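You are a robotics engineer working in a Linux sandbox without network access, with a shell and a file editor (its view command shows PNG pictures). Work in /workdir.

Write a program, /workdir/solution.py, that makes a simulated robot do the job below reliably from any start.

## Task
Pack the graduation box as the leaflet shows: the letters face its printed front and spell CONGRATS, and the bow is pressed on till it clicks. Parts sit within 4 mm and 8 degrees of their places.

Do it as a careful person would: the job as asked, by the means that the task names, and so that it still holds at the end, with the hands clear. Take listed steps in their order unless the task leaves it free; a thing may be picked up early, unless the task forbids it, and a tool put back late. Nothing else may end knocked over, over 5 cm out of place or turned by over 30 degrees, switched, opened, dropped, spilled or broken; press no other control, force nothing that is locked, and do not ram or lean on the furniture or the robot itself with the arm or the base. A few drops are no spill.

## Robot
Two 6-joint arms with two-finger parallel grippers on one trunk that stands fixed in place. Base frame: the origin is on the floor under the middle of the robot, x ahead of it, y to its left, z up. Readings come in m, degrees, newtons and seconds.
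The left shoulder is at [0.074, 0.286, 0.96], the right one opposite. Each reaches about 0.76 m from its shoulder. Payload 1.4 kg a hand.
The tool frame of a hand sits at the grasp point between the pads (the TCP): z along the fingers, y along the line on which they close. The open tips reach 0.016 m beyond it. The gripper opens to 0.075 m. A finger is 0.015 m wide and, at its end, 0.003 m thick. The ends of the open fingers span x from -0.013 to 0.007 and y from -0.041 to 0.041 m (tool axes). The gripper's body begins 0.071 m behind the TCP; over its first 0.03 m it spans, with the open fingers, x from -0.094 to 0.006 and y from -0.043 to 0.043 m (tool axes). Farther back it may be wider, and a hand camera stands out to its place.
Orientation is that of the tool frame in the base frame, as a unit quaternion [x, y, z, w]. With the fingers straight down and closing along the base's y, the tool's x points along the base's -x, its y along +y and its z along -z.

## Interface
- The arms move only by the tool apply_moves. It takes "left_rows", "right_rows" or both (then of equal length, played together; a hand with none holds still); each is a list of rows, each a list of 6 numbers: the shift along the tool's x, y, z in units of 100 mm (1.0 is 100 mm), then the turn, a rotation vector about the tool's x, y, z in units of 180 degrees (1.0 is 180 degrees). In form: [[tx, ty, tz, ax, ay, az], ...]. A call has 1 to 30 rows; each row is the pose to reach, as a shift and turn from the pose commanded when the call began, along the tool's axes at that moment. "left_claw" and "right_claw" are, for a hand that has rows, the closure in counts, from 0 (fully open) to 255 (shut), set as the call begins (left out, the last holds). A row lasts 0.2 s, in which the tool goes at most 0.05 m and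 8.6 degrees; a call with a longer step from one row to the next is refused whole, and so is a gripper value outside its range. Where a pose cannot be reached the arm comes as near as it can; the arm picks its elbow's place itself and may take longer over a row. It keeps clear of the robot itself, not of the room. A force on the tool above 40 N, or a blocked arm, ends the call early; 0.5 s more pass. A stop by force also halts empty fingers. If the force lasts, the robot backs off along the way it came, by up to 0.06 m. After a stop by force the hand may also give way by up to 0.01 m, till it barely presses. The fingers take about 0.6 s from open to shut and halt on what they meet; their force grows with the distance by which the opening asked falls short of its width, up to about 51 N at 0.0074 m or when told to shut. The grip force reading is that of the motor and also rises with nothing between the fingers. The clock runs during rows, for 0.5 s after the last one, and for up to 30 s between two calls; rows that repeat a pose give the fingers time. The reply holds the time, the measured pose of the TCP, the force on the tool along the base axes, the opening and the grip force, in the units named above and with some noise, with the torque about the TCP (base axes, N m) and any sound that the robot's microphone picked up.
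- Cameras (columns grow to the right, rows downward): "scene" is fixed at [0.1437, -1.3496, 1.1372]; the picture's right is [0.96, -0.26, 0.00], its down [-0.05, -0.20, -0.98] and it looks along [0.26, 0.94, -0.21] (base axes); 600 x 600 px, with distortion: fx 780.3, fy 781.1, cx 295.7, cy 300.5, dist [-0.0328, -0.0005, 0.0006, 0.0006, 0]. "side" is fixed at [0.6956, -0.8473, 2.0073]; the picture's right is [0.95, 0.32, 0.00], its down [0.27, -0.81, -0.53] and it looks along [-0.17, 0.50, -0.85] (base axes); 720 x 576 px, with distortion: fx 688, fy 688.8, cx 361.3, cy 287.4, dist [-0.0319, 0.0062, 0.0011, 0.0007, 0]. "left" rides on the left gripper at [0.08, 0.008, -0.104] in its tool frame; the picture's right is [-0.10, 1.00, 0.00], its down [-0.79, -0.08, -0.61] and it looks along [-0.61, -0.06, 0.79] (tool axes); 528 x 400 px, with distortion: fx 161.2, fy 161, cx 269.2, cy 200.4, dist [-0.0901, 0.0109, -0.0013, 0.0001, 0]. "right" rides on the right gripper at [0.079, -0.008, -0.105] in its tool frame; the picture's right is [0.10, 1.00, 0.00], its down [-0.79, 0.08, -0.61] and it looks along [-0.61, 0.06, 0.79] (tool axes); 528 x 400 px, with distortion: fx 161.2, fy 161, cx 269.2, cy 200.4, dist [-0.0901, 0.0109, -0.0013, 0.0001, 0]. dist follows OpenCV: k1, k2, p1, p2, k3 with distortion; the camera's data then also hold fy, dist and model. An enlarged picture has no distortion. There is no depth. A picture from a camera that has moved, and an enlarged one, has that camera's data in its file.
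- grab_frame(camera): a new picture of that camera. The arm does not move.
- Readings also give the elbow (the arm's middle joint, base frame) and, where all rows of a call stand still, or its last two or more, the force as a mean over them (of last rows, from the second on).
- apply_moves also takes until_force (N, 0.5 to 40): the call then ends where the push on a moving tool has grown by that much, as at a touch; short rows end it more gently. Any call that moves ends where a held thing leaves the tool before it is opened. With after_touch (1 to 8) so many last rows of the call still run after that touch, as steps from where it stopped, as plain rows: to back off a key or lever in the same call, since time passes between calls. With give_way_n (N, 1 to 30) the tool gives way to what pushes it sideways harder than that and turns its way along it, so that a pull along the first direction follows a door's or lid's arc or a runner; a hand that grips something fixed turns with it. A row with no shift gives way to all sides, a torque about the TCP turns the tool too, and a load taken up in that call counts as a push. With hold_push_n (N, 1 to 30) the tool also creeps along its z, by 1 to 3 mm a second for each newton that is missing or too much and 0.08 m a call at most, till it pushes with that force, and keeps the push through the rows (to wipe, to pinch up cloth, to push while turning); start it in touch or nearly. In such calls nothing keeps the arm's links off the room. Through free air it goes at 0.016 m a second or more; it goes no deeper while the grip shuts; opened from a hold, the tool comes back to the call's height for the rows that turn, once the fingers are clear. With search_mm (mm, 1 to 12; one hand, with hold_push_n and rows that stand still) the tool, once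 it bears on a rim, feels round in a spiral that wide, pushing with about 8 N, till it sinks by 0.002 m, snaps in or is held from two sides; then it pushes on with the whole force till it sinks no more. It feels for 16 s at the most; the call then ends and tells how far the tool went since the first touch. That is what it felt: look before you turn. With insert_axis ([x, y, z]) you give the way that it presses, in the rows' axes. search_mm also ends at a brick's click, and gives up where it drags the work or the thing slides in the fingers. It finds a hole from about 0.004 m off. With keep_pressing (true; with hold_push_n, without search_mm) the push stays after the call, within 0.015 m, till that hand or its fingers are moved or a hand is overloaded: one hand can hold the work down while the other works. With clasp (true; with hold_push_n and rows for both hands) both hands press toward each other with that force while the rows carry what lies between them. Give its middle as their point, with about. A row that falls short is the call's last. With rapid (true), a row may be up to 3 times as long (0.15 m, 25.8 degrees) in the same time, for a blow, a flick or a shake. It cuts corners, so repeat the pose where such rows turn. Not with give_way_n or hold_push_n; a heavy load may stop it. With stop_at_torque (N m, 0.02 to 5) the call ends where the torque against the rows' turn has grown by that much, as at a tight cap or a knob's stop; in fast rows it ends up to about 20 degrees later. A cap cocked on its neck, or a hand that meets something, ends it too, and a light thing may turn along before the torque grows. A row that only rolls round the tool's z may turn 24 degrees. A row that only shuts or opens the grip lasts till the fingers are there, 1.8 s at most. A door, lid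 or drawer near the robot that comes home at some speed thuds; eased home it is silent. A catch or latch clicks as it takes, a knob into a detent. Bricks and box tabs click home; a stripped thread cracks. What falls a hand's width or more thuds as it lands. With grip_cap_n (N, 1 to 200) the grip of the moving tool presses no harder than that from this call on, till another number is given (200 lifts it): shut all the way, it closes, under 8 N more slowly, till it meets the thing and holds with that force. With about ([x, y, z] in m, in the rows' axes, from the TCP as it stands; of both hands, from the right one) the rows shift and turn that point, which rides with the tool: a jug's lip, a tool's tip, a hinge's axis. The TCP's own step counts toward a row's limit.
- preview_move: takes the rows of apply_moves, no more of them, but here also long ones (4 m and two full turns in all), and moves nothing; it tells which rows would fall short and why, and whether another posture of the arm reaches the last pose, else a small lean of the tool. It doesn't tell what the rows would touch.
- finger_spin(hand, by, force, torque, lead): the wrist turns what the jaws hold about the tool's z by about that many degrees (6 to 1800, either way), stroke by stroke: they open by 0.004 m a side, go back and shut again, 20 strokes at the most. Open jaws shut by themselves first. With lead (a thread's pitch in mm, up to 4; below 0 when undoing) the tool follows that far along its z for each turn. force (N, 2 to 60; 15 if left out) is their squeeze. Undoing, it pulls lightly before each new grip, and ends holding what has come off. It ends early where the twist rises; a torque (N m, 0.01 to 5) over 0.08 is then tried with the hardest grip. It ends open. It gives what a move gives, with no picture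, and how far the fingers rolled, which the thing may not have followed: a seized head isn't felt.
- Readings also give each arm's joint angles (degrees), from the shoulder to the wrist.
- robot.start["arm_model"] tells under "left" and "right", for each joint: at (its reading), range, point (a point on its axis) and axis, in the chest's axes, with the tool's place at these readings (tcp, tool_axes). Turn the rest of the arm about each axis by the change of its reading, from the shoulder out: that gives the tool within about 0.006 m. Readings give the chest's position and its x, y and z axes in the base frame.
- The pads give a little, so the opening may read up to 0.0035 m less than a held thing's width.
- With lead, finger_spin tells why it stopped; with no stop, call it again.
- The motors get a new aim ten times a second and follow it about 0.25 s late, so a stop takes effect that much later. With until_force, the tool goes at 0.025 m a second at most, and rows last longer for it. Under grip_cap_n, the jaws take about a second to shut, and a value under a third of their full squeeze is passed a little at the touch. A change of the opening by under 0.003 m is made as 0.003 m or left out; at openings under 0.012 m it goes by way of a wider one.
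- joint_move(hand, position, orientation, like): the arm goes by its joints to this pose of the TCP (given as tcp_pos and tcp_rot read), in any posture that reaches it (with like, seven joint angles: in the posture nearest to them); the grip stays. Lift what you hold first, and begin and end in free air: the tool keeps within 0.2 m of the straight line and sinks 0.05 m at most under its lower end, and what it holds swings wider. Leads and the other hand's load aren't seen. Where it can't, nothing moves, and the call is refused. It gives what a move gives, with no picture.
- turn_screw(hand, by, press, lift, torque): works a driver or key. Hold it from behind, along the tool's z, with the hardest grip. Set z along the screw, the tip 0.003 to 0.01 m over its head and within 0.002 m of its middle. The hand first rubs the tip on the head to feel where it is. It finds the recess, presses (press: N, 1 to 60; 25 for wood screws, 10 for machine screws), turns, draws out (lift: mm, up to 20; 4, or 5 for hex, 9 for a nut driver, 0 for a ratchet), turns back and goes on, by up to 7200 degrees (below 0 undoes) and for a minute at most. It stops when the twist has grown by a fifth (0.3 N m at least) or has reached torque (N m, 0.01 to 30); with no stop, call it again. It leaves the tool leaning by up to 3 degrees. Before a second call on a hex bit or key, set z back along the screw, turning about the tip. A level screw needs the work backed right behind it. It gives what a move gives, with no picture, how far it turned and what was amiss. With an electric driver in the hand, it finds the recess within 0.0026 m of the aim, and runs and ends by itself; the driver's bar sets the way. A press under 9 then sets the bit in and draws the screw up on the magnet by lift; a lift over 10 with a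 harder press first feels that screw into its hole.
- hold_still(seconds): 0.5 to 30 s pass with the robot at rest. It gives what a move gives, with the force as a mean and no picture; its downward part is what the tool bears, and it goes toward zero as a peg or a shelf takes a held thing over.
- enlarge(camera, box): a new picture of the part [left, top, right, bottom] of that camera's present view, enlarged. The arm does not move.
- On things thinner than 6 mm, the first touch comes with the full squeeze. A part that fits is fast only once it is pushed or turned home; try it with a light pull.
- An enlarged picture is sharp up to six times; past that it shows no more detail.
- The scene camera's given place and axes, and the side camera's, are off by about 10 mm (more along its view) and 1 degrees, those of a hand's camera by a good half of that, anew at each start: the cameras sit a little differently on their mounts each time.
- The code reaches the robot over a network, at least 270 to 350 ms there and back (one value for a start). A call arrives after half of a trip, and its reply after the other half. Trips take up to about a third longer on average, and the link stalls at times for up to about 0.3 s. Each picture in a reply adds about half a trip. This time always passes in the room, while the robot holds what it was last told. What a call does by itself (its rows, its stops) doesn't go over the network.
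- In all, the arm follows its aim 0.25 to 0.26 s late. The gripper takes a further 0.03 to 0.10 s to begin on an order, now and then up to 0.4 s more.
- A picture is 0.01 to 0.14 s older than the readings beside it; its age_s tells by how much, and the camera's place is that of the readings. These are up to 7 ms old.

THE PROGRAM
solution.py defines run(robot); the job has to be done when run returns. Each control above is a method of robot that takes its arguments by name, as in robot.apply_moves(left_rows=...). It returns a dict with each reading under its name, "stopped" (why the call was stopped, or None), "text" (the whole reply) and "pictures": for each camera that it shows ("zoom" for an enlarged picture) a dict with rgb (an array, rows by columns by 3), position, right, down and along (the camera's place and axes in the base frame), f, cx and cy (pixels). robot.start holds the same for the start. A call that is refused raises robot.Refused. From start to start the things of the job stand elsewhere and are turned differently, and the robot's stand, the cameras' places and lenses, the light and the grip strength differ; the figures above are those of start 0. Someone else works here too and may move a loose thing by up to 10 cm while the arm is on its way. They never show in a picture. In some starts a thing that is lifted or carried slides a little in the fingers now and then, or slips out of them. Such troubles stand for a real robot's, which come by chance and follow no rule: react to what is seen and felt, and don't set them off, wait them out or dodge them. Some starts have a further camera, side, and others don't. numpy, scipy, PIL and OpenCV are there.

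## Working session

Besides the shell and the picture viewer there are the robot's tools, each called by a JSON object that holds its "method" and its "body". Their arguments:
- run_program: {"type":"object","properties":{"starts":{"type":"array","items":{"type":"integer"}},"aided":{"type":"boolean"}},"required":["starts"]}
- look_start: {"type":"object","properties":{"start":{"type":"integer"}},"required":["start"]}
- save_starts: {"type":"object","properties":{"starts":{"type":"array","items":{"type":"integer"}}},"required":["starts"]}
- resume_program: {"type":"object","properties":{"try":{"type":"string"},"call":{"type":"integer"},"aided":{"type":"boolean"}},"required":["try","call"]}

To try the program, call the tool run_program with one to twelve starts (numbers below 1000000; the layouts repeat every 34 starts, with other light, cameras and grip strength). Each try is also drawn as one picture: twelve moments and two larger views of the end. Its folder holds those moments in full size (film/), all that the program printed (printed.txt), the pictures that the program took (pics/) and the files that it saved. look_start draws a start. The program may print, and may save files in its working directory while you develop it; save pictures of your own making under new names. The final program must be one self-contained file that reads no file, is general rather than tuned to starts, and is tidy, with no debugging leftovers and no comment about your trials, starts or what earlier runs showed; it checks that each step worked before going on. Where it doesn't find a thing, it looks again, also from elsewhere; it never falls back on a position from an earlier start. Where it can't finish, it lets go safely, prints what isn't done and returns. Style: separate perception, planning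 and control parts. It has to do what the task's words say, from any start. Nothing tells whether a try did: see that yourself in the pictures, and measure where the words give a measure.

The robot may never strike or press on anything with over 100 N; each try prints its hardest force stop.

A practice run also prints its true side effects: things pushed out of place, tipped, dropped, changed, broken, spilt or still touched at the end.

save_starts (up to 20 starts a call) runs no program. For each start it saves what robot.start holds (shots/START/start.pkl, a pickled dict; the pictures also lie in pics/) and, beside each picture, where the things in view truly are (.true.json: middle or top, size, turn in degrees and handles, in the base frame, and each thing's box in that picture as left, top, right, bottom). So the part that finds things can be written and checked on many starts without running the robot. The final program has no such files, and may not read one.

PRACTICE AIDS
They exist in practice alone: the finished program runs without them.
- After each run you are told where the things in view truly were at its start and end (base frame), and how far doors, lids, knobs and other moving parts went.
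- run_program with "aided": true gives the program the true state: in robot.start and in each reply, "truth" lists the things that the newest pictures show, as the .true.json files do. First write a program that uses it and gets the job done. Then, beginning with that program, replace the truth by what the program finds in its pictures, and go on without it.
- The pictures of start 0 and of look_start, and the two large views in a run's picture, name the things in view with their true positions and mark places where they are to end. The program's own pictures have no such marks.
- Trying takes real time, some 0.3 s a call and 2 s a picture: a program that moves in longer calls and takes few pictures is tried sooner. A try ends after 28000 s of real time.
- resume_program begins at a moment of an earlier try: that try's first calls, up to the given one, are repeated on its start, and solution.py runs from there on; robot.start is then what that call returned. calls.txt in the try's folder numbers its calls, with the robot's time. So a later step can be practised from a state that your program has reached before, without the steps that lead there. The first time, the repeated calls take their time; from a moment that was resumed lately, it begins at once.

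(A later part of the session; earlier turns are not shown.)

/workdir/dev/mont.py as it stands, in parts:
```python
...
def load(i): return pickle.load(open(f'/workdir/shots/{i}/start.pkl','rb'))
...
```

View /workdir/dev/m_side0.png

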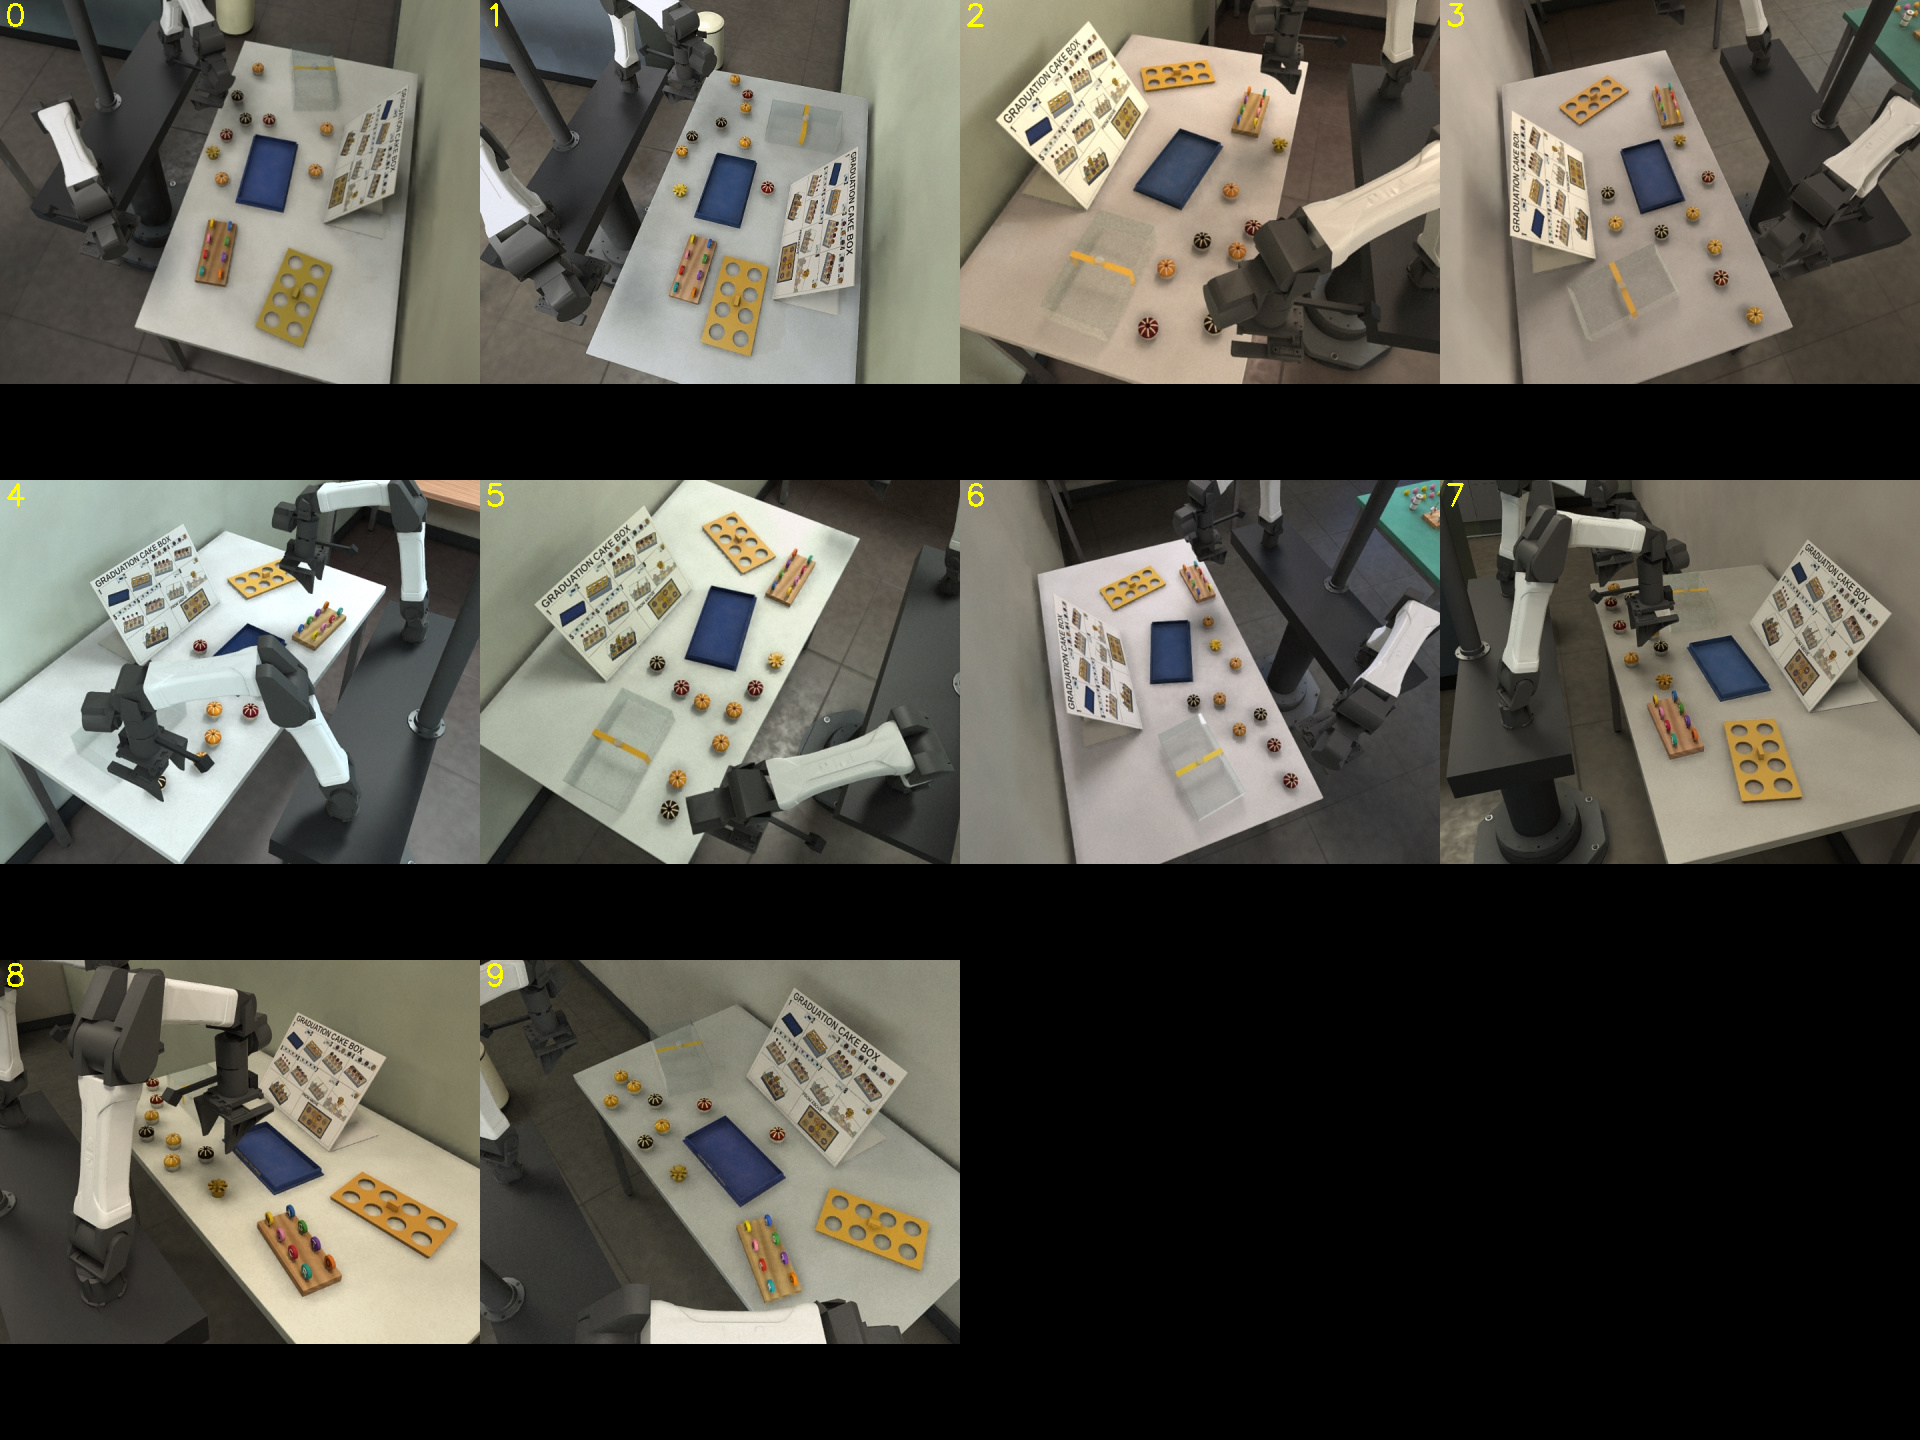

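View /workdir/dev/m_side1.png

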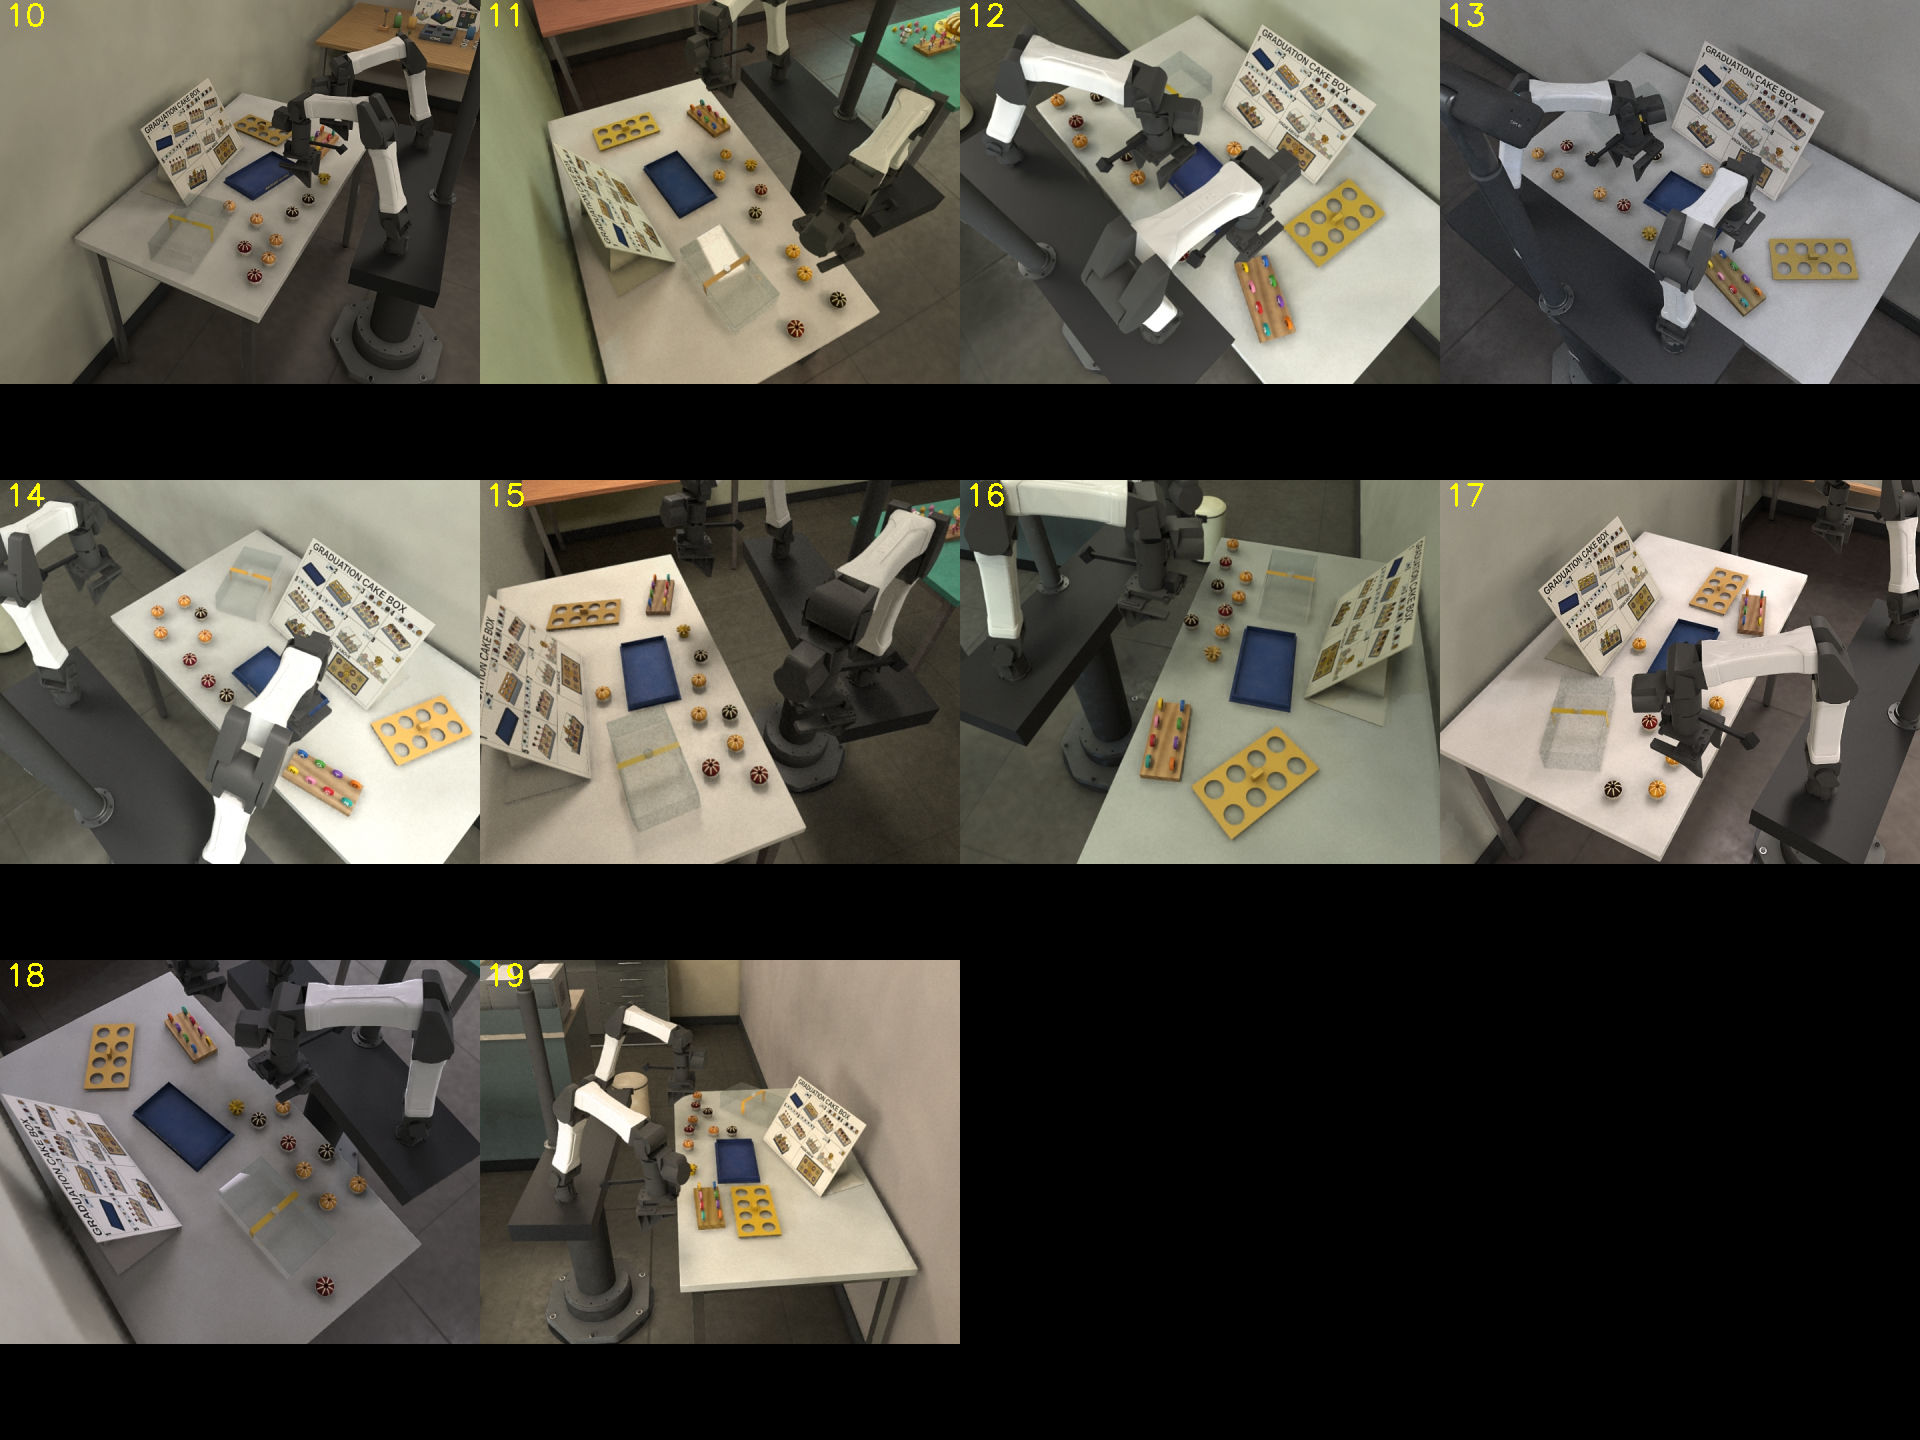

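View /workdir/dev/m_scene0.png

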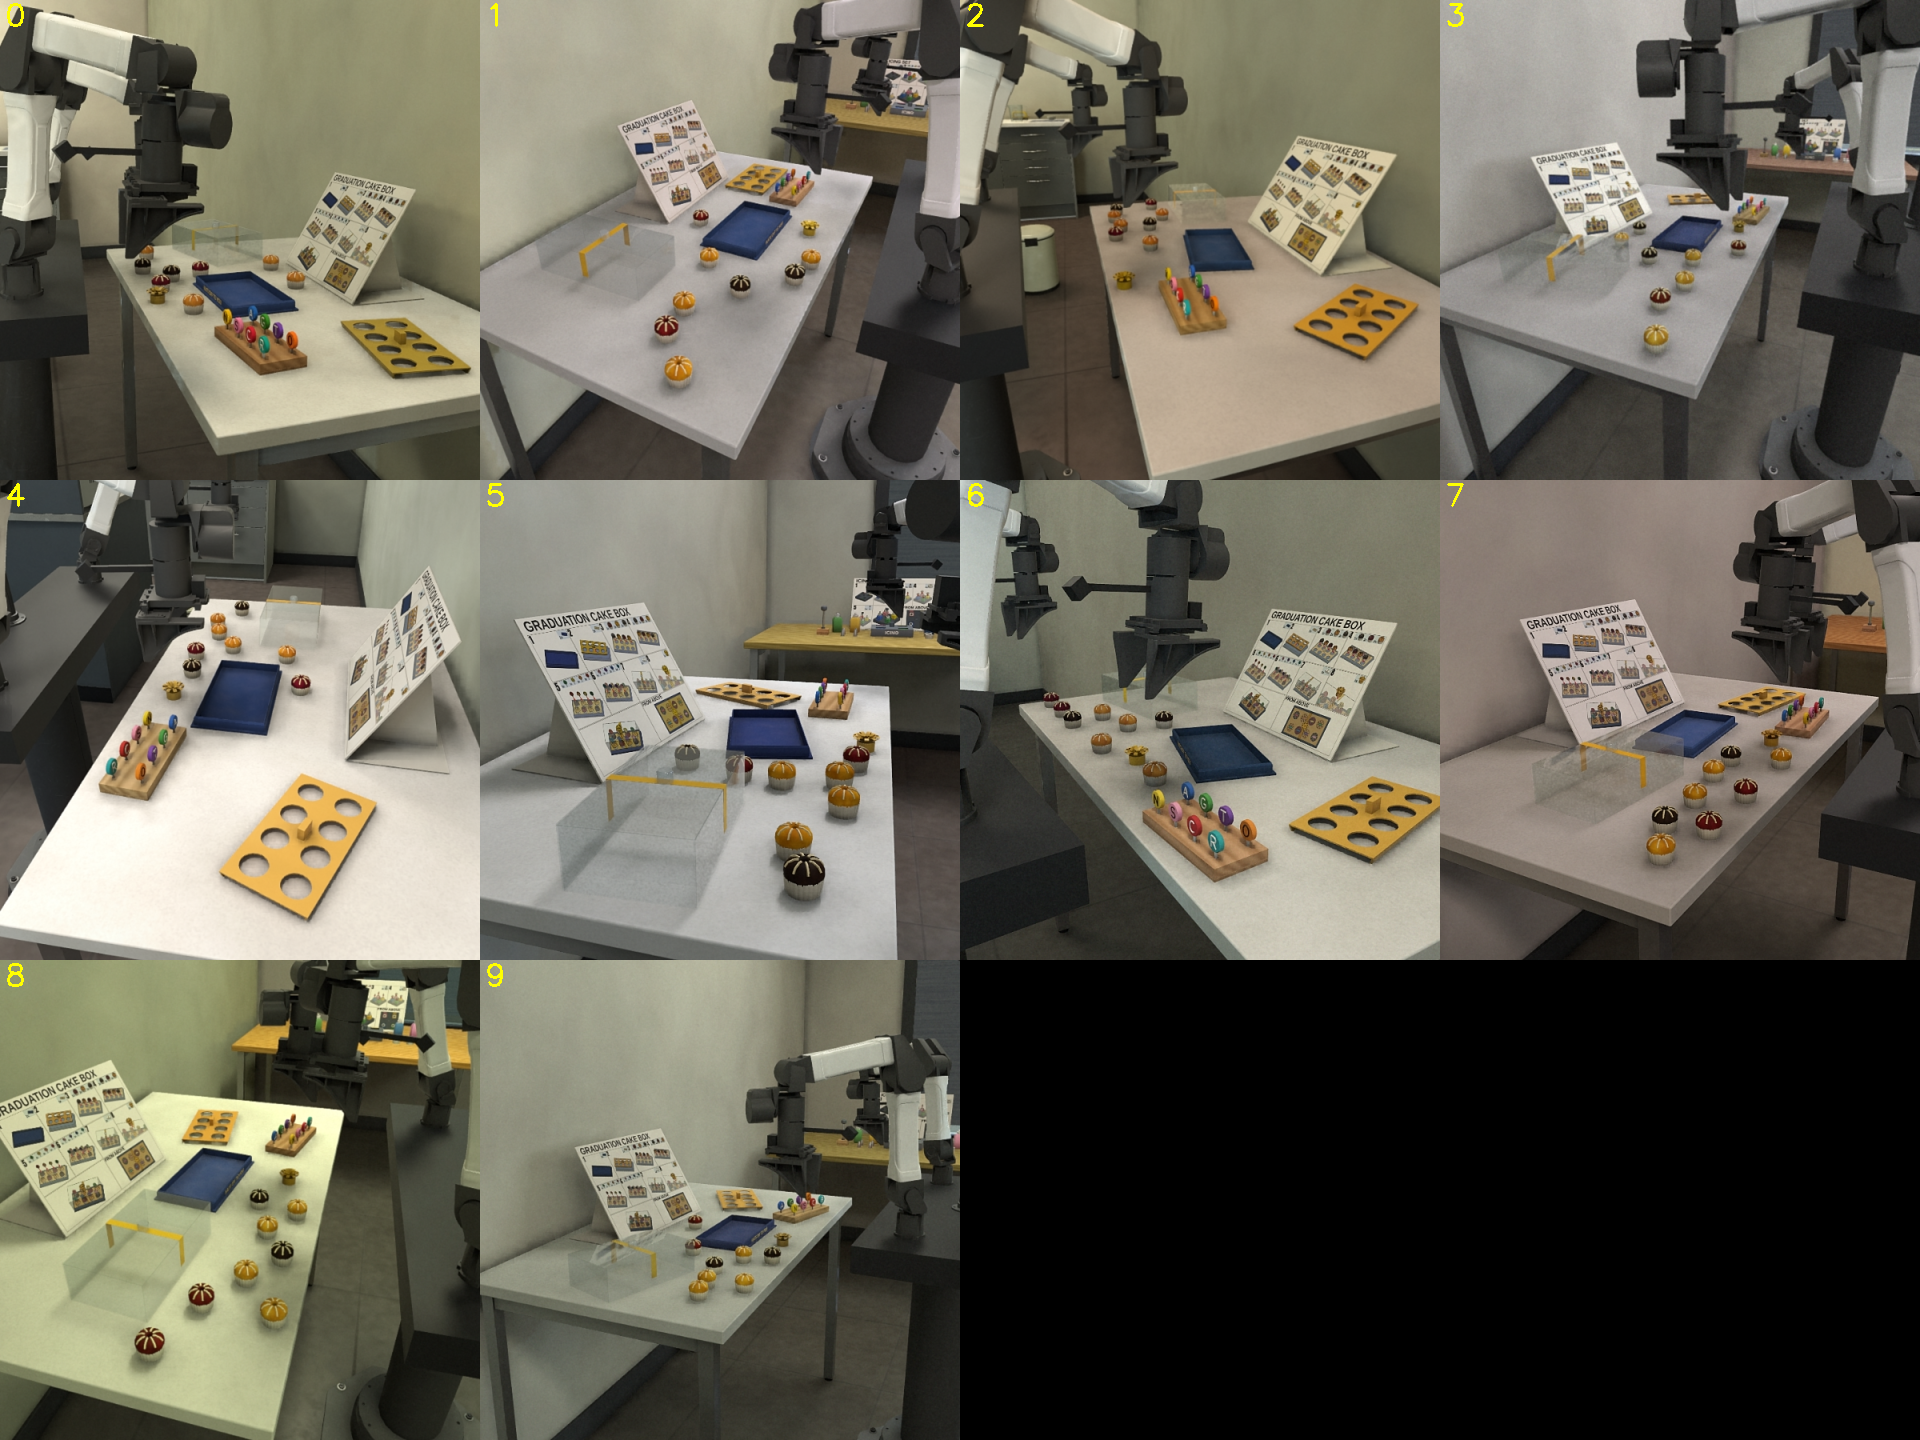

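```bash
cd /workdir; cat > dev/tr.py <<'EOF'
import json,glob,numpy as np
def truth(i):
    T=[]
    for f in glob.glob(f'/workdir/shots/{i}/pics/*.true.json'):
        for t in json.load(open(f))['things']:
            if not any(t['name']==u['name'] and t['centre']==u['centre'] for u in T): T.append(t)
    return T
if __name__=='__main__':
    names=set()
    for i in range(20):
        T=truth(i)
        names|={t['name'] for t in T}
        print(i,len(T))
        seen=set()
        for t in T:
            n=t['name']
            if 'cake' in n or 'pick' in n:
                k=n.split()[-1]
                if k in seen: continue
                seen.add(k)
            print('    ',n,t['centre'],t['size'],t['yaw'],t['foot_top_z'])
        print('    cakes',[tuple(t['centre'][:2]) for t in T if 'cake' in t['name']])
    print(names)
EOF
python3 dev/tr.py
```

```text
0 16
     graduation gift box [0.523, -0.017, 0.749] [0.277, 0.159, 0.024] -85.0 [0.737, 0.761]
     card insert [0.718, -0.397, 0.754] [0.258, 0.139, 0.034] 85.0 [0.737, 0.771]
     chocolate bite cake [0.323, 0.253, 0.757] [0.045, 0.045, 0.039] 151.0 [0.737, 0.776]
     red letter pick [0.439, -0.376, 0.768] [0.029, 0.008, 0.053] -81.0 [0.742, 0.795]
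    cakes [(0.323, 0.253), (0.353, 0.413), (0.346, 0.071), (0.671, 0.026), (0.667, 0.211), (0.466, 0.184), (0.391, -0.103), (0.386, 0.16)]
1 16
     graduation gift box [0.504, 0.026, 0.749] [0.272, 0.155, 0.023] -91.0 [0.737, 0.761]
     card insert [0.62, -0.343, 0.754] [0.253, 0.136, 0.033] 89.0 [0.737, 0.77]
     chocolate bite cake [0.414, 0.3, 0.756] [0.044, 0.044, 0.038] 139.0 [0.737, 0.776]
     red letter pick [0.448, -0.302, 0.768] [0.028, 0.008, 0.052] -92.0 [0.742, 0.794]
    cakes [(0.414, 0.3), (0.31, 0.128), (0.638, 0.05), (0.523, 0.227), (0.41, 0.559), (0.481, 0.482), (0.489, 0.403), (0.325, 0.206)]
2 16
     graduation gift box [0.634, -0.003, 0.75] [0.264, 0.151, 0.023] 73.0 [0.738, 0.761]
     card insert [0.733, -0.425, 0.754] [0.245, 0.132, 0.032] 22.0 [0.738, 0.77]
     chocolate bite cake [0.527, 0.239, 0.757] [0.043, 0.043, 0.037] 108.0 [0.738, 0.775]
     red letter pick [0.429, -0.283, 0.768] [0.027, 0.008, 0.05] -96.0 [0.743, 0.793]
    cakes [(0.527, 0.239), (0.444, 0.358), (0.41, 0.181), (0.44, 0.253), (0.596, 0.327), (0.602, 0.469), (0.479, 0.073), (0.468, 0.435)]
3 16
     graduation gift box [0.538, -0.024, 0.742] [0.263, 0.15, 0.023] -86.0 [0.731, 0.754]
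     card insert [0.673, -0.426, 0.747] [0.244, 0.131, 0.032] -149.0 [0.731, 0.763]
     chocolate bite cake [0.688, 0.021, 0.75] [0.043, 0.043, 0.037] -100.0 [0.731, 0.768]
     red letter pick [0.384, -0.328, 0.761] [0.027, 0.008, 0.05] -92.0 [0.736, 0.786]
    cakes [(0.688, 0.021), (0.378, 0.496), (0.362, 0.048), (0.683, 0.132), (0.418, 0.285), (0.431, 0.378), (0.449, 0.163), (0.556, 0.197)]
4 16
     graduation gift box [0.499, -0.105, 0.747] [0.267, 0.153, 0.023] -97.0 [0.735, 0.758]
     card insert [0.615, -0.511, 0.752] [0.248, 0.134, 0.032] 60.0 [0.735, 0.768]
     chocolate bite cake [0.381, -0.01, 0.754] [0.044, 0.044, 0.038] 136.0 [0.735, 0.773]
     red letter pick [0.313, -0.36, 0.766] [0.028, 0.008, 0.051] -101.0 [0.74, 0.791]
    cakes [(0.381, -0.01), (0.604, 0.076), (0.63, -0.075), (0.468, 0.123), (0.425, 0.206), (0.379, 0.083), (0.415, 0.281), (0.478, 0.383)]
5 16
     graduation gift box [0.631, 0.033, 0.746] [0.274, 0.157, 0.023] -80.0 [0.734, 0.758]
     card insert [0.727, -0.306, 0.751] [0.255, 0.137, 0.033] 148.0 [0.734, 0.768]
     chocolate bite cake [0.518, 0.574, 0.754] [0.045, 0.045, 0.039] 174.0 [0.734, 0.773]
     red letter pick [0.476, -0.249, 0.766] [0.028, 0.008, 0.052] -95.0 [0.739, 0.792]
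    cakes [(0.518, 0.574), (0.535, 0.501), (0.456, 0.189), (0.572, 0.288), (0.477, 0.371), (0.642, 0.275), (0.483, 0.274), (0.74, 0.236)]
6 16
     graduation gift box [0.589, -0.055, 0.751] [0.26, 0.148, 0.022] -111.0 [0.74, 0.762]
     card insert [0.619, -0.407, 0.756] [0.241, 0.13, 0.032] 10.0 [0.74, 0.772]
     chocolate bite cake [0.595, 0.168, 0.758] [0.042, 0.042, 0.037] -70.0 [0.74, 0.777]
     red letter pick [0.346, -0.34, 0.77] [0.027, 0.007, 0.05] -91.0 [0.745, 0.794]
    cakes [(0.595, 0.168), (0.505, 0.316), (0.432, 0.402), (0.407, 0.097), (0.515, 0.196), (0.441, 0.512), (0.417, -0.106), (0.421, 0.298)]
7 16
     graduation gift box [0.636, -0.09, 0.744] [0.268, 0.153, 0.023] 93.0 [0.732, 0.755]
     card insert [0.586, -0.448, 0.749] [0.249, 0.134, 0.033] 79.0 [0.732, 0.765]
     chocolate bite cake [0.469, 0.032, 0.751] [0.044, 0.044, 0.038] -59.0 [0.732, 0.77]
     red letter pick [0.396, -0.321, 0.763] [0.028, 0.008, 0.051] -87.0 [0.737, 0.788]
    cakes [(0.469, 0.032), (0.398, 0.441), (0.371, 0.184), (0.465, 0.123), (0.372, -0.002), (0.37, 0.338), (0.443, 0.245), (0.442, 0.354)]
8 16
     graduation gift box [0.585, -0.077, 0.754] [0.264, 0.151, 0.023] -97.0 [0.742, 0.765]
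     card insert [0.67, -0.402, 0.758] [0.245, 0.132, 0.032] 97.0 [0.742, 0.774]
     chocolate bite cake [0.44, 0.011, 0.761] [0.043, 0.043, 0.037] -55.0 [0.742, 0.779]
     red letter pick [0.39, -0.377, 0.772] [0.027, 0.008, 0.05] -102.0 [0.747, 0.797]
    cakes [(0.44, 0.011), (0.348, 0.346), (0.468, 0.341), (0.353, 0.033), (0.412, 0.263), (0.511, 0.453), (0.402, 0.114), (0.36, 0.192)]
9 16
     graduation gift box [0.588, 0.105, 0.744] [0.277, 0.158, 0.024] -88.0 [0.732, 0.756]
     card insert [0.752, -0.272, 0.749] [0.257, 0.139, 0.034] -59.0 [0.732, 0.766]
     chocolate bite cake [0.511, 0.412, 0.751] [0.045, 0.045, 0.039] -68.0 [0.732, 0.771]
     red letter pick [0.452, -0.206, 0.763] [0.029, 0.008, 0.053] -107.0 [0.736, 0.79]
    cakes [(0.511, 0.412), (0.485, 0.504), (0.736, 0.09), (0.471, 0.572), (0.396, 0.487), (0.626, 0.309), (0.477, 0.306), (0.406, 0.28)]
10 16
     graduation gift box [0.601, -0.027, 0.757] [0.278, 0.159, 0.024] -112.0 [0.745, 0.769]
     card insert [0.724, -0.341, 0.762] [0.258, 0.139, 0.034] 163.0 [0.745, 0.779]
     chocolate bite cake [0.389, 0.073, 0.765] [0.045, 0.045, 0.039] -2.0 [0.745, 0.784]
     red letter pick [0.422, -0.329, 0.777] [0.029, 0.008, 0.053] -99.0 [0.75, 0.803]
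    cakes [(0.389, 0.073), (0.419, 0.403), (0.431, 0.489), (0.424, 0.317), (0.635, 0.217), (0.506, 0.387), (0.521, 0.246), (0.419, 0.165)]
11 16
     graduation gift box [0.597, -0.038, 0.752] [0.261, 0.149, 0.022] -79.0 [0.741, 0.764]
     card insert [0.698, -0.374, 0.757] [0.242, 0.13, 0.032] 3.0 [0.741, 0.773]
     chocolate bite cake [0.422, 0.196, 0.76] [0.042, 0.042, 0.037] 11.0 [0.741, 0.778]
     red letter pick [0.359, -0.323, 0.771] [0.027, 0.007, 0.05] -76.0 [0.746, 0.796]
    cakes [(0.422, 0.196), (0.393, 0.433), (0.361, 0.122), (0.463, 0.007), (0.387, 0.361), (0.495, 0.549), (0.399, -0.075), (0.353, 0.533)]
12 16
     graduation gift box [0.423, -0.09, 0.752] [0.278, 0.159, 0.024] -93.0 [0.74, 0.764]
     card insert [0.598, -0.406, 0.757] [0.258, 0.139, 0.034] -8.0 [0.74, 0.774]
     chocolate bite cake [0.313, 0.147, 0.76] [0.045, 0.045, 0.039] -104.0 [0.74, 0.779]
     red letter pick [0.266, -0.42, 0.772] [0.029, 0.008, 0.053] -118.0 [0.745, 0.798]
    cakes [(0.313, 0.147), (0.283, 0.466), (0.226, -0.186), (0.288, 0.065), (0.242, 0.283), (0.276, 0.354), (0.559, -0.056), (0.386, 0.393)]
13 16
     graduation gift box [0.441, -0.05, 0.757] [0.259, 0.148, 0.022] -87.0 [0.746, 0.768]
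     card insert [0.515, -0.44, 0.762] [0.24, 0.129, 0.031] -52.0 [0.746, 0.777]
     chocolate bite cake [0.381, 0.313, 0.764] [0.042, 0.042, 0.036] -121.0 [0.746, 0.783]
     red letter pick [0.282, -0.32, 0.775] [0.027, 0.007, 0.049] -103.0 [0.75, 0.801]
    cakes [(0.381, 0.313), (0.281, 0.464), (0.307, 0.103), (0.293, 0.191), (0.264, 0.35), (0.364, 0.413), (0.575, -0.014), (0.518, 0.155)]
14 16
     graduation gift box [0.543, -0.024, 0.751] [0.268, 0.153, 0.023] -93.0 [0.739, 0.762]
     card insert [0.727, -0.397, 0.756] [0.249, 0.134, 0.033] -22.0 [0.739, 0.772]
     chocolate bite cake [0.554, 0.35, 0.758] [0.044, 0.044, 0.038] 71.0 [0.739, 0.777]
     red letter pick [0.39, -0.331, 0.77] [0.028, 0.008, 0.051] -77.0 [0.744, 0.795]
    cakes [(0.554, 0.35), (0.405, 0.376), (0.394, 0.128), (0.5, 0.265), (0.55, 0.433), (0.405, 0.227), (0.454, 0.459), (0.4, 0.054)]
15 16
     graduation gift box [0.586, 0.038, 0.746] [0.264, 0.151, 0.023] -88.0 [0.735, 0.757]
     card insert [0.778, -0.282, 0.751] [0.245, 0.132, 0.032] -6.0 [0.735, 0.767]
     chocolate bite cake [0.388, 0.257, 0.753] [0.043, 0.043, 0.037] -68.0 [0.735, 0.772]
     red letter pick [0.475, -0.329, 0.765] [0.027, 0.008, 0.051] -103.0 [0.739, 0.79]
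    cakes [(0.388, 0.257), (0.447, 0.129), (0.365, 0.447), (0.469, 0.244), (0.397, 0.351), (0.471, 0.402), (0.718, 0.11), (0.422, 0.035)]
16 16
     graduation gift box [0.583, 0.023, 0.749] [0.271, 0.155, 0.023] -82.0 [0.737, 0.76]
     card insert [0.646, -0.3, 0.754] [0.252, 0.136, 0.033] 57.0 [0.737, 0.77]
     chocolate bite cake [0.336, 0.098, 0.756] [0.044, 0.044, 0.038] 31.0 [0.737, 0.775]
     red letter pick [0.407, -0.314, 0.768] [0.028, 0.008, 0.052] -76.0 [0.742, 0.794]
    cakes [(0.336, 0.098), (0.325, 0.535), (0.415, 0.178), (0.426, 0.362), (0.433, 0.255), (0.336, 0.418), (0.434, 0.091), (0.353, 0.287)]
17 16
     graduation gift box [0.606, 0.0, 0.745] [0.264, 0.151, 0.023] -78.0 [0.734, 0.756]
     card insert [0.67, -0.336, 0.75] [0.245, 0.132, 0.032] -82.0 [0.734, 0.766]
     chocolate bite cake [0.421, 0.213, 0.752] [0.043, 0.043, 0.037] -79.0 [0.734, 0.771]
     red letter pick [0.495, -0.308, 0.764] [0.027, 0.008, 0.05] -67.0 [0.738, 0.789]
    cakes [(0.421, 0.213), (0.413, 0.357), (0.529, 0.298), (0.734, 0.064), (0.395, 0.456), (0.499, 0.179), (0.41, 0.142), (0.485, 0.514)]
18 16
     graduation gift box [0.517, -0.081, 0.746] [0.268, 0.153, 0.023] 107.0 [0.735, 0.758]
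     card insert [0.599, -0.416, 0.751] [0.249, 0.134, 0.033] -119.0 [0.735, 0.767]
     chocolate bite cake [0.328, 0.026, 0.754] [0.044, 0.044, 0.038] 110.0 [0.735, 0.773]
     red letter pick [0.324, -0.378, 0.765] [0.028, 0.008, 0.051] -88.0 [0.74, 0.791]
    cakes [(0.328, 0.026), (0.206, 0.325), (0.297, 0.13), (0.301, 0.322), (0.245, 0.026), (0.431, 0.488), (0.305, 0.218), (0.222, 0.205)]
19 16
     graduation gift box [0.607, 0.054, 0.746] [0.273, 0.156, 0.023] -88.0 [0.735, 0.758]
     card insert [0.655, -0.239, 0.751] [0.253, 0.136, 0.033] -86.0 [0.735, 0.768]
     chocolate bite cake [0.496, 0.406, 0.754] [0.044, 0.044, 0.038] -90.0 [0.735, 0.773]
     red letter pick [0.479, -0.254, 0.766] [0.028, 0.008, 0.052] -84.0 [0.739, 0.792]
    cakes [(0.496, 0.406), (0.421, 0.144), (0.42, 0.258), (0.447, 0.562), (0.432, 0.337), (0.442, 0.469), (0.522, 0.248), (0.597, 0.249)]
{'graduation gift box', 'red letter pick', 'blue letter pick', 'green letter pick', 'teal letter pick', 'orange letter pick', 'chocolate bite cake', 'lemon bite cake', 'yellow letter pick', 'card insert', 'red velvet bite cake'}
```

{"method": "look_start", "body": {"start": 5}}

```text
clock: 0.0
left_tcp_pos: [0.3182, 0.5322, 0.9506]
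left_tcp_rot: [-0.007, 1.0, 0.008, 0.01]
left_force: [-1.1, -0.5, -0.7]
left_moment: [-0.01, 0.03, 0.0]
left_finger_gap: 0.0749
left_gripper_force: 0.1
left_joint angles: [-37.6, 23.0, 0.0, 83.3, 72.2, 89.9, -36.8]
left_elbow: [0.157, 0.375, 1.203]
right_tcp_pos: [0.3364, -0.5112, 0.9488]
right_tcp_rot: [0.009, 1.0, -0.003, 0.012]
right_force: [0.1, -0.4, -0.4]
right_moment: [0.02, 0.01, 0.01]
right_finger_gap: 0.0749
right_gripper_force: 0.0
right_joint angles: [-33.7, 23.8, 0.0, 82.5, 72.3, 89.6, -32.6]
right_elbow: [0.165, -0.3701, 1.2019]
chest position: [-0.0001, 0.0002, 0.96]
chest axes: [[1.0, 0.0001, 0.0], [-0.0001, 1.0, 0.0], [0.0, 0.0, 1.0]]
pictures: runs/003_start5/pics/000_scene.png, runs/003_start5/pics/000_right.png, runs/003_start5/pics/000_left.png, runs/003_start5/pics/000_side.png
```

```bash
cd /workdir; cat > solution.py <<'EOF'
import numpy as np, cv2
def proj(c,p):
    d=np.array(p)-c['position']
    return np.array([c['f']*(d@c['right'])/(d@c['along'])+c['cx'],c['f']*(d@c['down'])/(d@c['along'])+c['cy']]),d@c['along']
def run(robot):
    s=robot.start
    b=[t for t in s['truth'] if 'box' in t['name']][0]
    p=np.array(b['centre'])+[0.27,0,0.11]
    for cam in ('scene','side'):
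        c=s['pictures'][cam]
        u,z=proj(c,p); h=0.24*c['f']/z
        H,W=c['rgb'].shape[:2]
        def en(u,h):
            box=[int(max(0,u[0]-h)),int(max(0,u[1]-h)),int(min(W,u[0]+h)),int(min(H,u[1]+h))]
            try: robot.enlarge(camera=cam,box=box)
            except robot.Refused as e: print(e)
        en(u,h)
    if abs(s['left_tcp_pos'][0]-0.3182)<1e-3:
        for box in ([40,150,150,260],[130,150,240,260],[60,240,170,350],[150,230,260,340],[190,250,290,350],[130,290,230,390]):
            robot.enlarge(camera='scene',box=box)
        for box in ([170,140,320,260],[100,170,250,290]):
            robot.enlarge(camera='side',box=box)
EOF
```

```text
(no output)
```

{"method": "run_program", "body": {"starts": [5,2,7,9], "aided": true}}

```text
start 5: the program ran to its end; ended at 5 s after 10 calls; force stops 0; side effects: none; picture: runs/004_start5/film.png
truly, at the start (base frame, m): graduation gift box middle [0.631, 0.033, 0.746], turned -80.0 degrees; card insert middle [0.727, -0.306, 0.751], turned 148.0 degrees; chocolate bite cake middle [0.518, 0.574, 0.754], turned 174.0 degrees; lemon bite cake middle [0.535, 0.501, 0.754], turned -172.0 degrees; red velvet bite cake middle [0.456, 0.189, 0.754], turned -104.0 degrees; lemon bite cake middle [0.572, 0.288, 0.754], turned 79.0 degrees; lemon bite cake middle [0.477, 0.371, 0.754], turned 154.0 degrees; red velvet bite cake middle [0.642, 0.275, 0.754], turned -83.0 degrees; lemon bite cake middle [0.483, 0.274, 0.754], turned -76.0 degrees; chocolate bite cake middle [0.74, 0.236, 0.754], turned -148.0 degrees; red letter pick middle [0.476, -0.249, 0.766], turned -95.0 degrees; orange letter pick middle [0.525, -0.305, 0.766], turned -95.0 degrees; yellow letter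 pick middle [0.485, -0.149, 0.766], turned -95.0 degrees; green letter pick middle [0.533, -0.203, 0.766], turned -95.0 degrees; teal letter pick middle [0.471, -0.3, 0.766], turned -95.0 degrees; blue letter pick middle [0.537, -0.152, 0.766], turned -95.0 degrees
truly, at the end (base frame, m): graduation gift box middle [0.631, 0.033, 0.746], turned -80.0 degrees; card insert middle [0.727, -0.306, 0.751], turned 148.0 degrees; chocolate bite cake middle [0.518, 0.574, 0.754], turned 174.0 degrees; lemon bite cake middle [0.535, 0.501, 0.754], turned -172.0 degrees; red velvet bite cake middle [0.456, 0.189, 0.754], turned -104.0 degrees; lemon bite cake middle [0.572, 0.288, 0.754], turned 79.0 degrees; lemon bite cake middle [0.477, 0.371, 0.754], turned 154.0 degrees; red velvet bite cake middle [0.642, 0.275, 0.754], turned -83.0 degrees; lemon bite cake middle [0.483, 0.274, 0.754], turned -76.0 degrees; chocolate bite cake middle [0.74, 0.236, 0.754], turned -148.0 degrees; red letter pick middle [0.476, -0.249, 0.766], turned -95.0 degrees; orange letter pick middle [0.525, -0.305, 0.766], turned -95.0 degrees; yellow letter pick middle [0.485, -0.149, 0.766], turned -95.0 degrees; green letter pick middle [0.533, -0.203, 0.766], turned -95.0 degrees; teal letter pick middle [0.471, -0.3, 0.766], turned -95.0 degrees; blue letter pick middle [0.537, -0.152, 0.766], turned -95.0 degrees

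start 2: the program ran to its end; ended at 1 s after 2 calls; force stops 0; side effects: none; picture: runs/004_start2/film.png
truly, at the start (base frame, m): graduation gift box middle [0.634, -0.003, 0.75], turned 73.0 degrees; card insert middle [0.733, -0.425, 0.754], turned 22.0 degrees; chocolate bite cake middle [0.527, 0.239, 0.757], turned 108.0 degrees; lemon bite cake middle [0.444, 0.358, 0.757], turned 125.0 degrees; red velvet bite cake middle [0.41, 0.181, 0.757], turned -19.0 degrees; lemon bite cake middle [0.44, 0.253, 0.757], turned 87.0 degrees; lemon bite cake middle [0.596, 0.327, 0.757], turned 127.0 degrees; red velvet bite cake middle [0.602, 0.469, 0.757], turned 39.0 degrees; lemon bite cake middle [0.479, 0.073, 0.757], turned -180.0 degrees; chocolate bite cake middle [0.468, 0.435, 0.757], turned 133.0 degrees; red letter pick middle [0.429, -0.283, 0.768], turned -96.0 degrees; orange letter pick middle [0.474, -0.338, 0.768], turned -96.0 degrees; yellow letter pick middle [0.44, -0.186, 0.768], turned -96.0 degrees; green letter pick middle [0.485, -0.241, 0.768], turned -96.0 degrees; teal letter pick middle [0.423, -0.332, 0.768], turned -96.0 degrees; blue letter pick middle [0.49, -0.192, 0.768], turned -96.0 degrees
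truly, at the end (base frame, m): graduation gift box middle [0.634, -0.003, 0.75], turned 73.0 degrees; card insert middle [0.733, -0.425, 0.754], turned 22.0 degrees; chocolate bite cake middle [0.527, 0.239, 0.757], turned 108.0 degrees; lemon bite cake middle [0.444, 0.358, 0.757], turned 125.0 degrees; red velvet bite cake middle [0.41, 0.181, 0.757], turned -19.0 degrees; lemon bite cake middle [0.44, 0.253, 0.757], turned 87.0 degrees; lemon bite cake middle [0.596, 0.327, 0.757], turned 127.0 degrees; red velvet bite cake middle [0.602, 0.469, 0.757], turned 39.0 degrees; lemon bite cake middle [0.479, 0.073, 0.757], turned -180.0 degrees; chocolate bite cake middle [0.468, 0.435, 0.757], turned 133.0 degrees; red letter pick middle [0.429, -0.283, 0.768], turned -96.0 degrees; orange letter pick middle [0.474, -0.338, 0.768], turned -96.0 degrees; yellow letter pick middle [0.44, -0.186, 0.768], turned -96.0 degrees; green letter pick middle [0.485, -0.241, 0.768], turned -96.0 degrees; teal letter pick middle [0.423, -0.332, 0.768], turned -96.0 degrees; blue letter pick middle [0.49, -0.192, 0.768], turned -96.0 degrees

start 7: the program ran to its end; ended at 1 s after 2 calls; force stops 0; side effects: none; picture: runs/004_start7/film.png
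truly, at the start (base frame, m): graduation gift box middle [0.636, -0.09, 0.744], turned 93.0 degrees; card insert middle [0.586, -0.448, 0.749], turned 79.0 degrees; chocolate bite cake middle [0.469, 0.032, 0.751], turned -59.0 degrees; lemon bite cake middle [0.398, 0.441, 0.751], turned -97.0 degrees; red velvet bite cake middle [0.371, 0.184, 0.751], turned -73.0 degrees; lemon bite cake middle [0.465, 0.123, 0.751], turned -55.0 degrees; lemon bite cake middle [0.372, -0.002, 0.751], turned 12.0 degrees; red velvet bite cake middle [0.37, 0.338, 0.751], turned 83.0 degrees; lemon bite cake middle [0.443, 0.245, 0.751], turned -69.0 degrees; chocolate bite cake middle [0.442, 0.354, 0.751], turned -180.0 degrees; red letter pick middle [0.396, -0.321, 0.763], turned -87.0 degrees; orange letter pick middle [0.45, -0.368, 0.763], turned -87.0 degrees; yellow letter pick middle [0.39, -0.222, 0.763], turned -87.0 degrees; green letter pick middle [0.445, -0.269, 0.763], turned -87.0 degrees; teal letter pick middle [0.398, -0.371, 0.763], turned -87.0 degrees; blue letter pick middle [0.442, -0.219, 0.763], turned -87.0 degrees
truly, at the end (base frame, m): graduation gift box middle [0.636, -0.09, 0.744], turned 93.0 degrees; card insert middle [0.586, -0.448, 0.749], turned 79.0 degrees; chocolate bite cake middle [0.469, 0.032, 0.751], turned -59.0 degrees; lemon bite cake middle [0.398, 0.441, 0.751], turned -97.0 degrees; red velvet bite cake middle [0.371, 0.184, 0.751], turned -73.0 degrees; lemon bite cake middle [0.465, 0.123, 0.751], turned -55.0 degrees; lemon bite cake middle [0.372, -0.002, 0.751], turned 12.0 degrees; red velvet bite cake middle [0.37, 0.338, 0.751], turned 83.0 degrees; lemon bite cake middle [0.443, 0.245, 0.751], turned -69.0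 degrees; chocolate bite cake middle [0.442, 0.354, 0.751], turned -180.0 degrees; red letter pick middle [0.396, -0.321, 0.763], turned -87.0 degrees; orange letter pick middle [0.45, -0.368, 0.763], turned -87.0 degrees; yellow letter pick middle [0.39, -0.222, 0.763], turned -87.0 degrees; green letter pick middle [0.445, -0.269, 0.763], turned -87.0 degrees; teal letter pick middle [0.398, -0.371, 0.763], turned -87.0 degrees; blue letter pick middle [0.442, -0.219, 0.763], turned -87.0 degrees

start 9: the program ran to its end; ended at 1 s after 2 calls; force stops 0; side effects: none; picture: runs/004_start9/film.png
truly, at the start (base frame, m): graduation gift box middle [0.588, 0.105, 0.744], turned -88.0 degrees; card insert middle [0.752, -0.272, 0.749], turned -59.0 degrees; chocolate bite cake middle [0.511, 0.412, 0.751], turned -68.0 degrees; lemon bite cake middle [0.485, 0.504, 0.751], turned 177.0 degrees; red velvet bite cake middle [0.736, 0.09, 0.751], turned -50.0 degrees; lemon bite cake middle [0.471, 0.572, 0.751], turned 12.0 degrees; lemon bite cake middle [0.396, 0.487, 0.751], turned 121.0 degrees; red velvet bite cake middle [0.626, 0.309, 0.751], turned -30.0 degrees; lemon bite cake middle [0.477, 0.306, 0.751], turned -171.0 degrees; chocolate bite cake middle [0.406, 0.28, 0.751], turned -22.0 degrees; red letter pick middle [0.452, -0.206, 0.763], turned -107.0 degrees; orange letter pick middle [0.488, -0.271, 0.763], turned -107.0 degrees; yellow letter pick middle [0.481, -0.108, 0.763], turned -107.0 degrees; green letter pick middle [0.518, -0.172, 0.763], turned -107.0 degrees; teal letter pick middle [0.437, -0.256, 0.763], turned -107.0 degrees; blue letter pick middle [0.532, -0.123, 0.763], turned -107.0 degrees
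truly, at the end (base frame, m): graduation gift box middle [0.588, 0.105, 0.744], turned -88.0 degrees; card insert middle [0.752, -0.272, 0.749], turned -59.0 degrees; chocolate bite cake middle [0.511, 0.412, 0.751], turned -68.0 degrees; lemon bite cake middle [0.485, 0.504, 0.751], turned 177.0 degrees; red velvet bite cake middle [0.736, 0.09, 0.751], turned -50.0 degrees; lemon bite cake middle [0.471, 0.572, 0.751], turned 12.0 degrees; lemon bite cake middle [0.396, 0.487, 0.751], turned 121.0 degrees; red velvet bite cake middle [0.626, 0.309, 0.751], turned -30.0 degrees; lemon bite cake middle [0.477, 0.306, 0.751], turned -171.0 degrees; chocolate bite cake middle [0.406, 0.28, 0.751], turned -22.0 degrees; red letter pick middle [0.452, -0.206, 0.763], turned -107.0 degrees; orange letter pick middle [0.488, -0.271, 0.763], turned -107.0 degrees; yellow letter pick middle [0.481, -0.108, 0.763], turned -107.0 degrees; green letter pick middle [0.518, -0.172, 0.763], turned -107.0 degrees; teal letter pick middle [0.437, -0.256, 0.763], turned -107.0 degrees; blue letter pick middle [0.532, -0.123, 0.763], turned -107.0 degrees
```

```bash
cd /workdir; cat > dev/grid.py <<'EOF'
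import sys,cv2,numpy as np
def grid(files,out,cols=3,w=600,h=600,label=True):
    ims=[]
    for f in files:
        im=cv2.imread(f) if isinstance(f,str) else f
        s=min(w/im.shape[1],h/im.shape[0])
        im=cv2.resize(im,None,fx=s,fy=s,interpolation=cv2.INTER_CUBIC if s>1 else cv2.INTER_AREA)
        c=np.zeros((h,w,3),np.uint8); c[:min(h,im.shape[0]),:min(w,im.shape[1])]=im[:h,:w]
        if label and isinstance(f,str): cv2.putText(c,'/'.join(f.split('/')[-3:]).replace('/pics','').replace('.png',''),(3,14),0,0.45,(0,255,255),1)
        ims.append(c)
    while len(ims)%cols: ims.append(np.zeros_like(ims[0]))
    cv2.imwrite(out,np.vstack([np.hstack(ims[i:i+cols]) for i in range(0,len(ims),cols)]))
if __name__=='__main__':
    grid(sys.argv[4:],'/workdir/dev/g.png',int(sys.argv[1]),int(sys.argv[2]),int(sys.argv[3]))
EOF
python3 dev/grid.py 3 600 600 runs/004_start5/pics/00[1-9]_zoom.png
```

```text
(no output)
```

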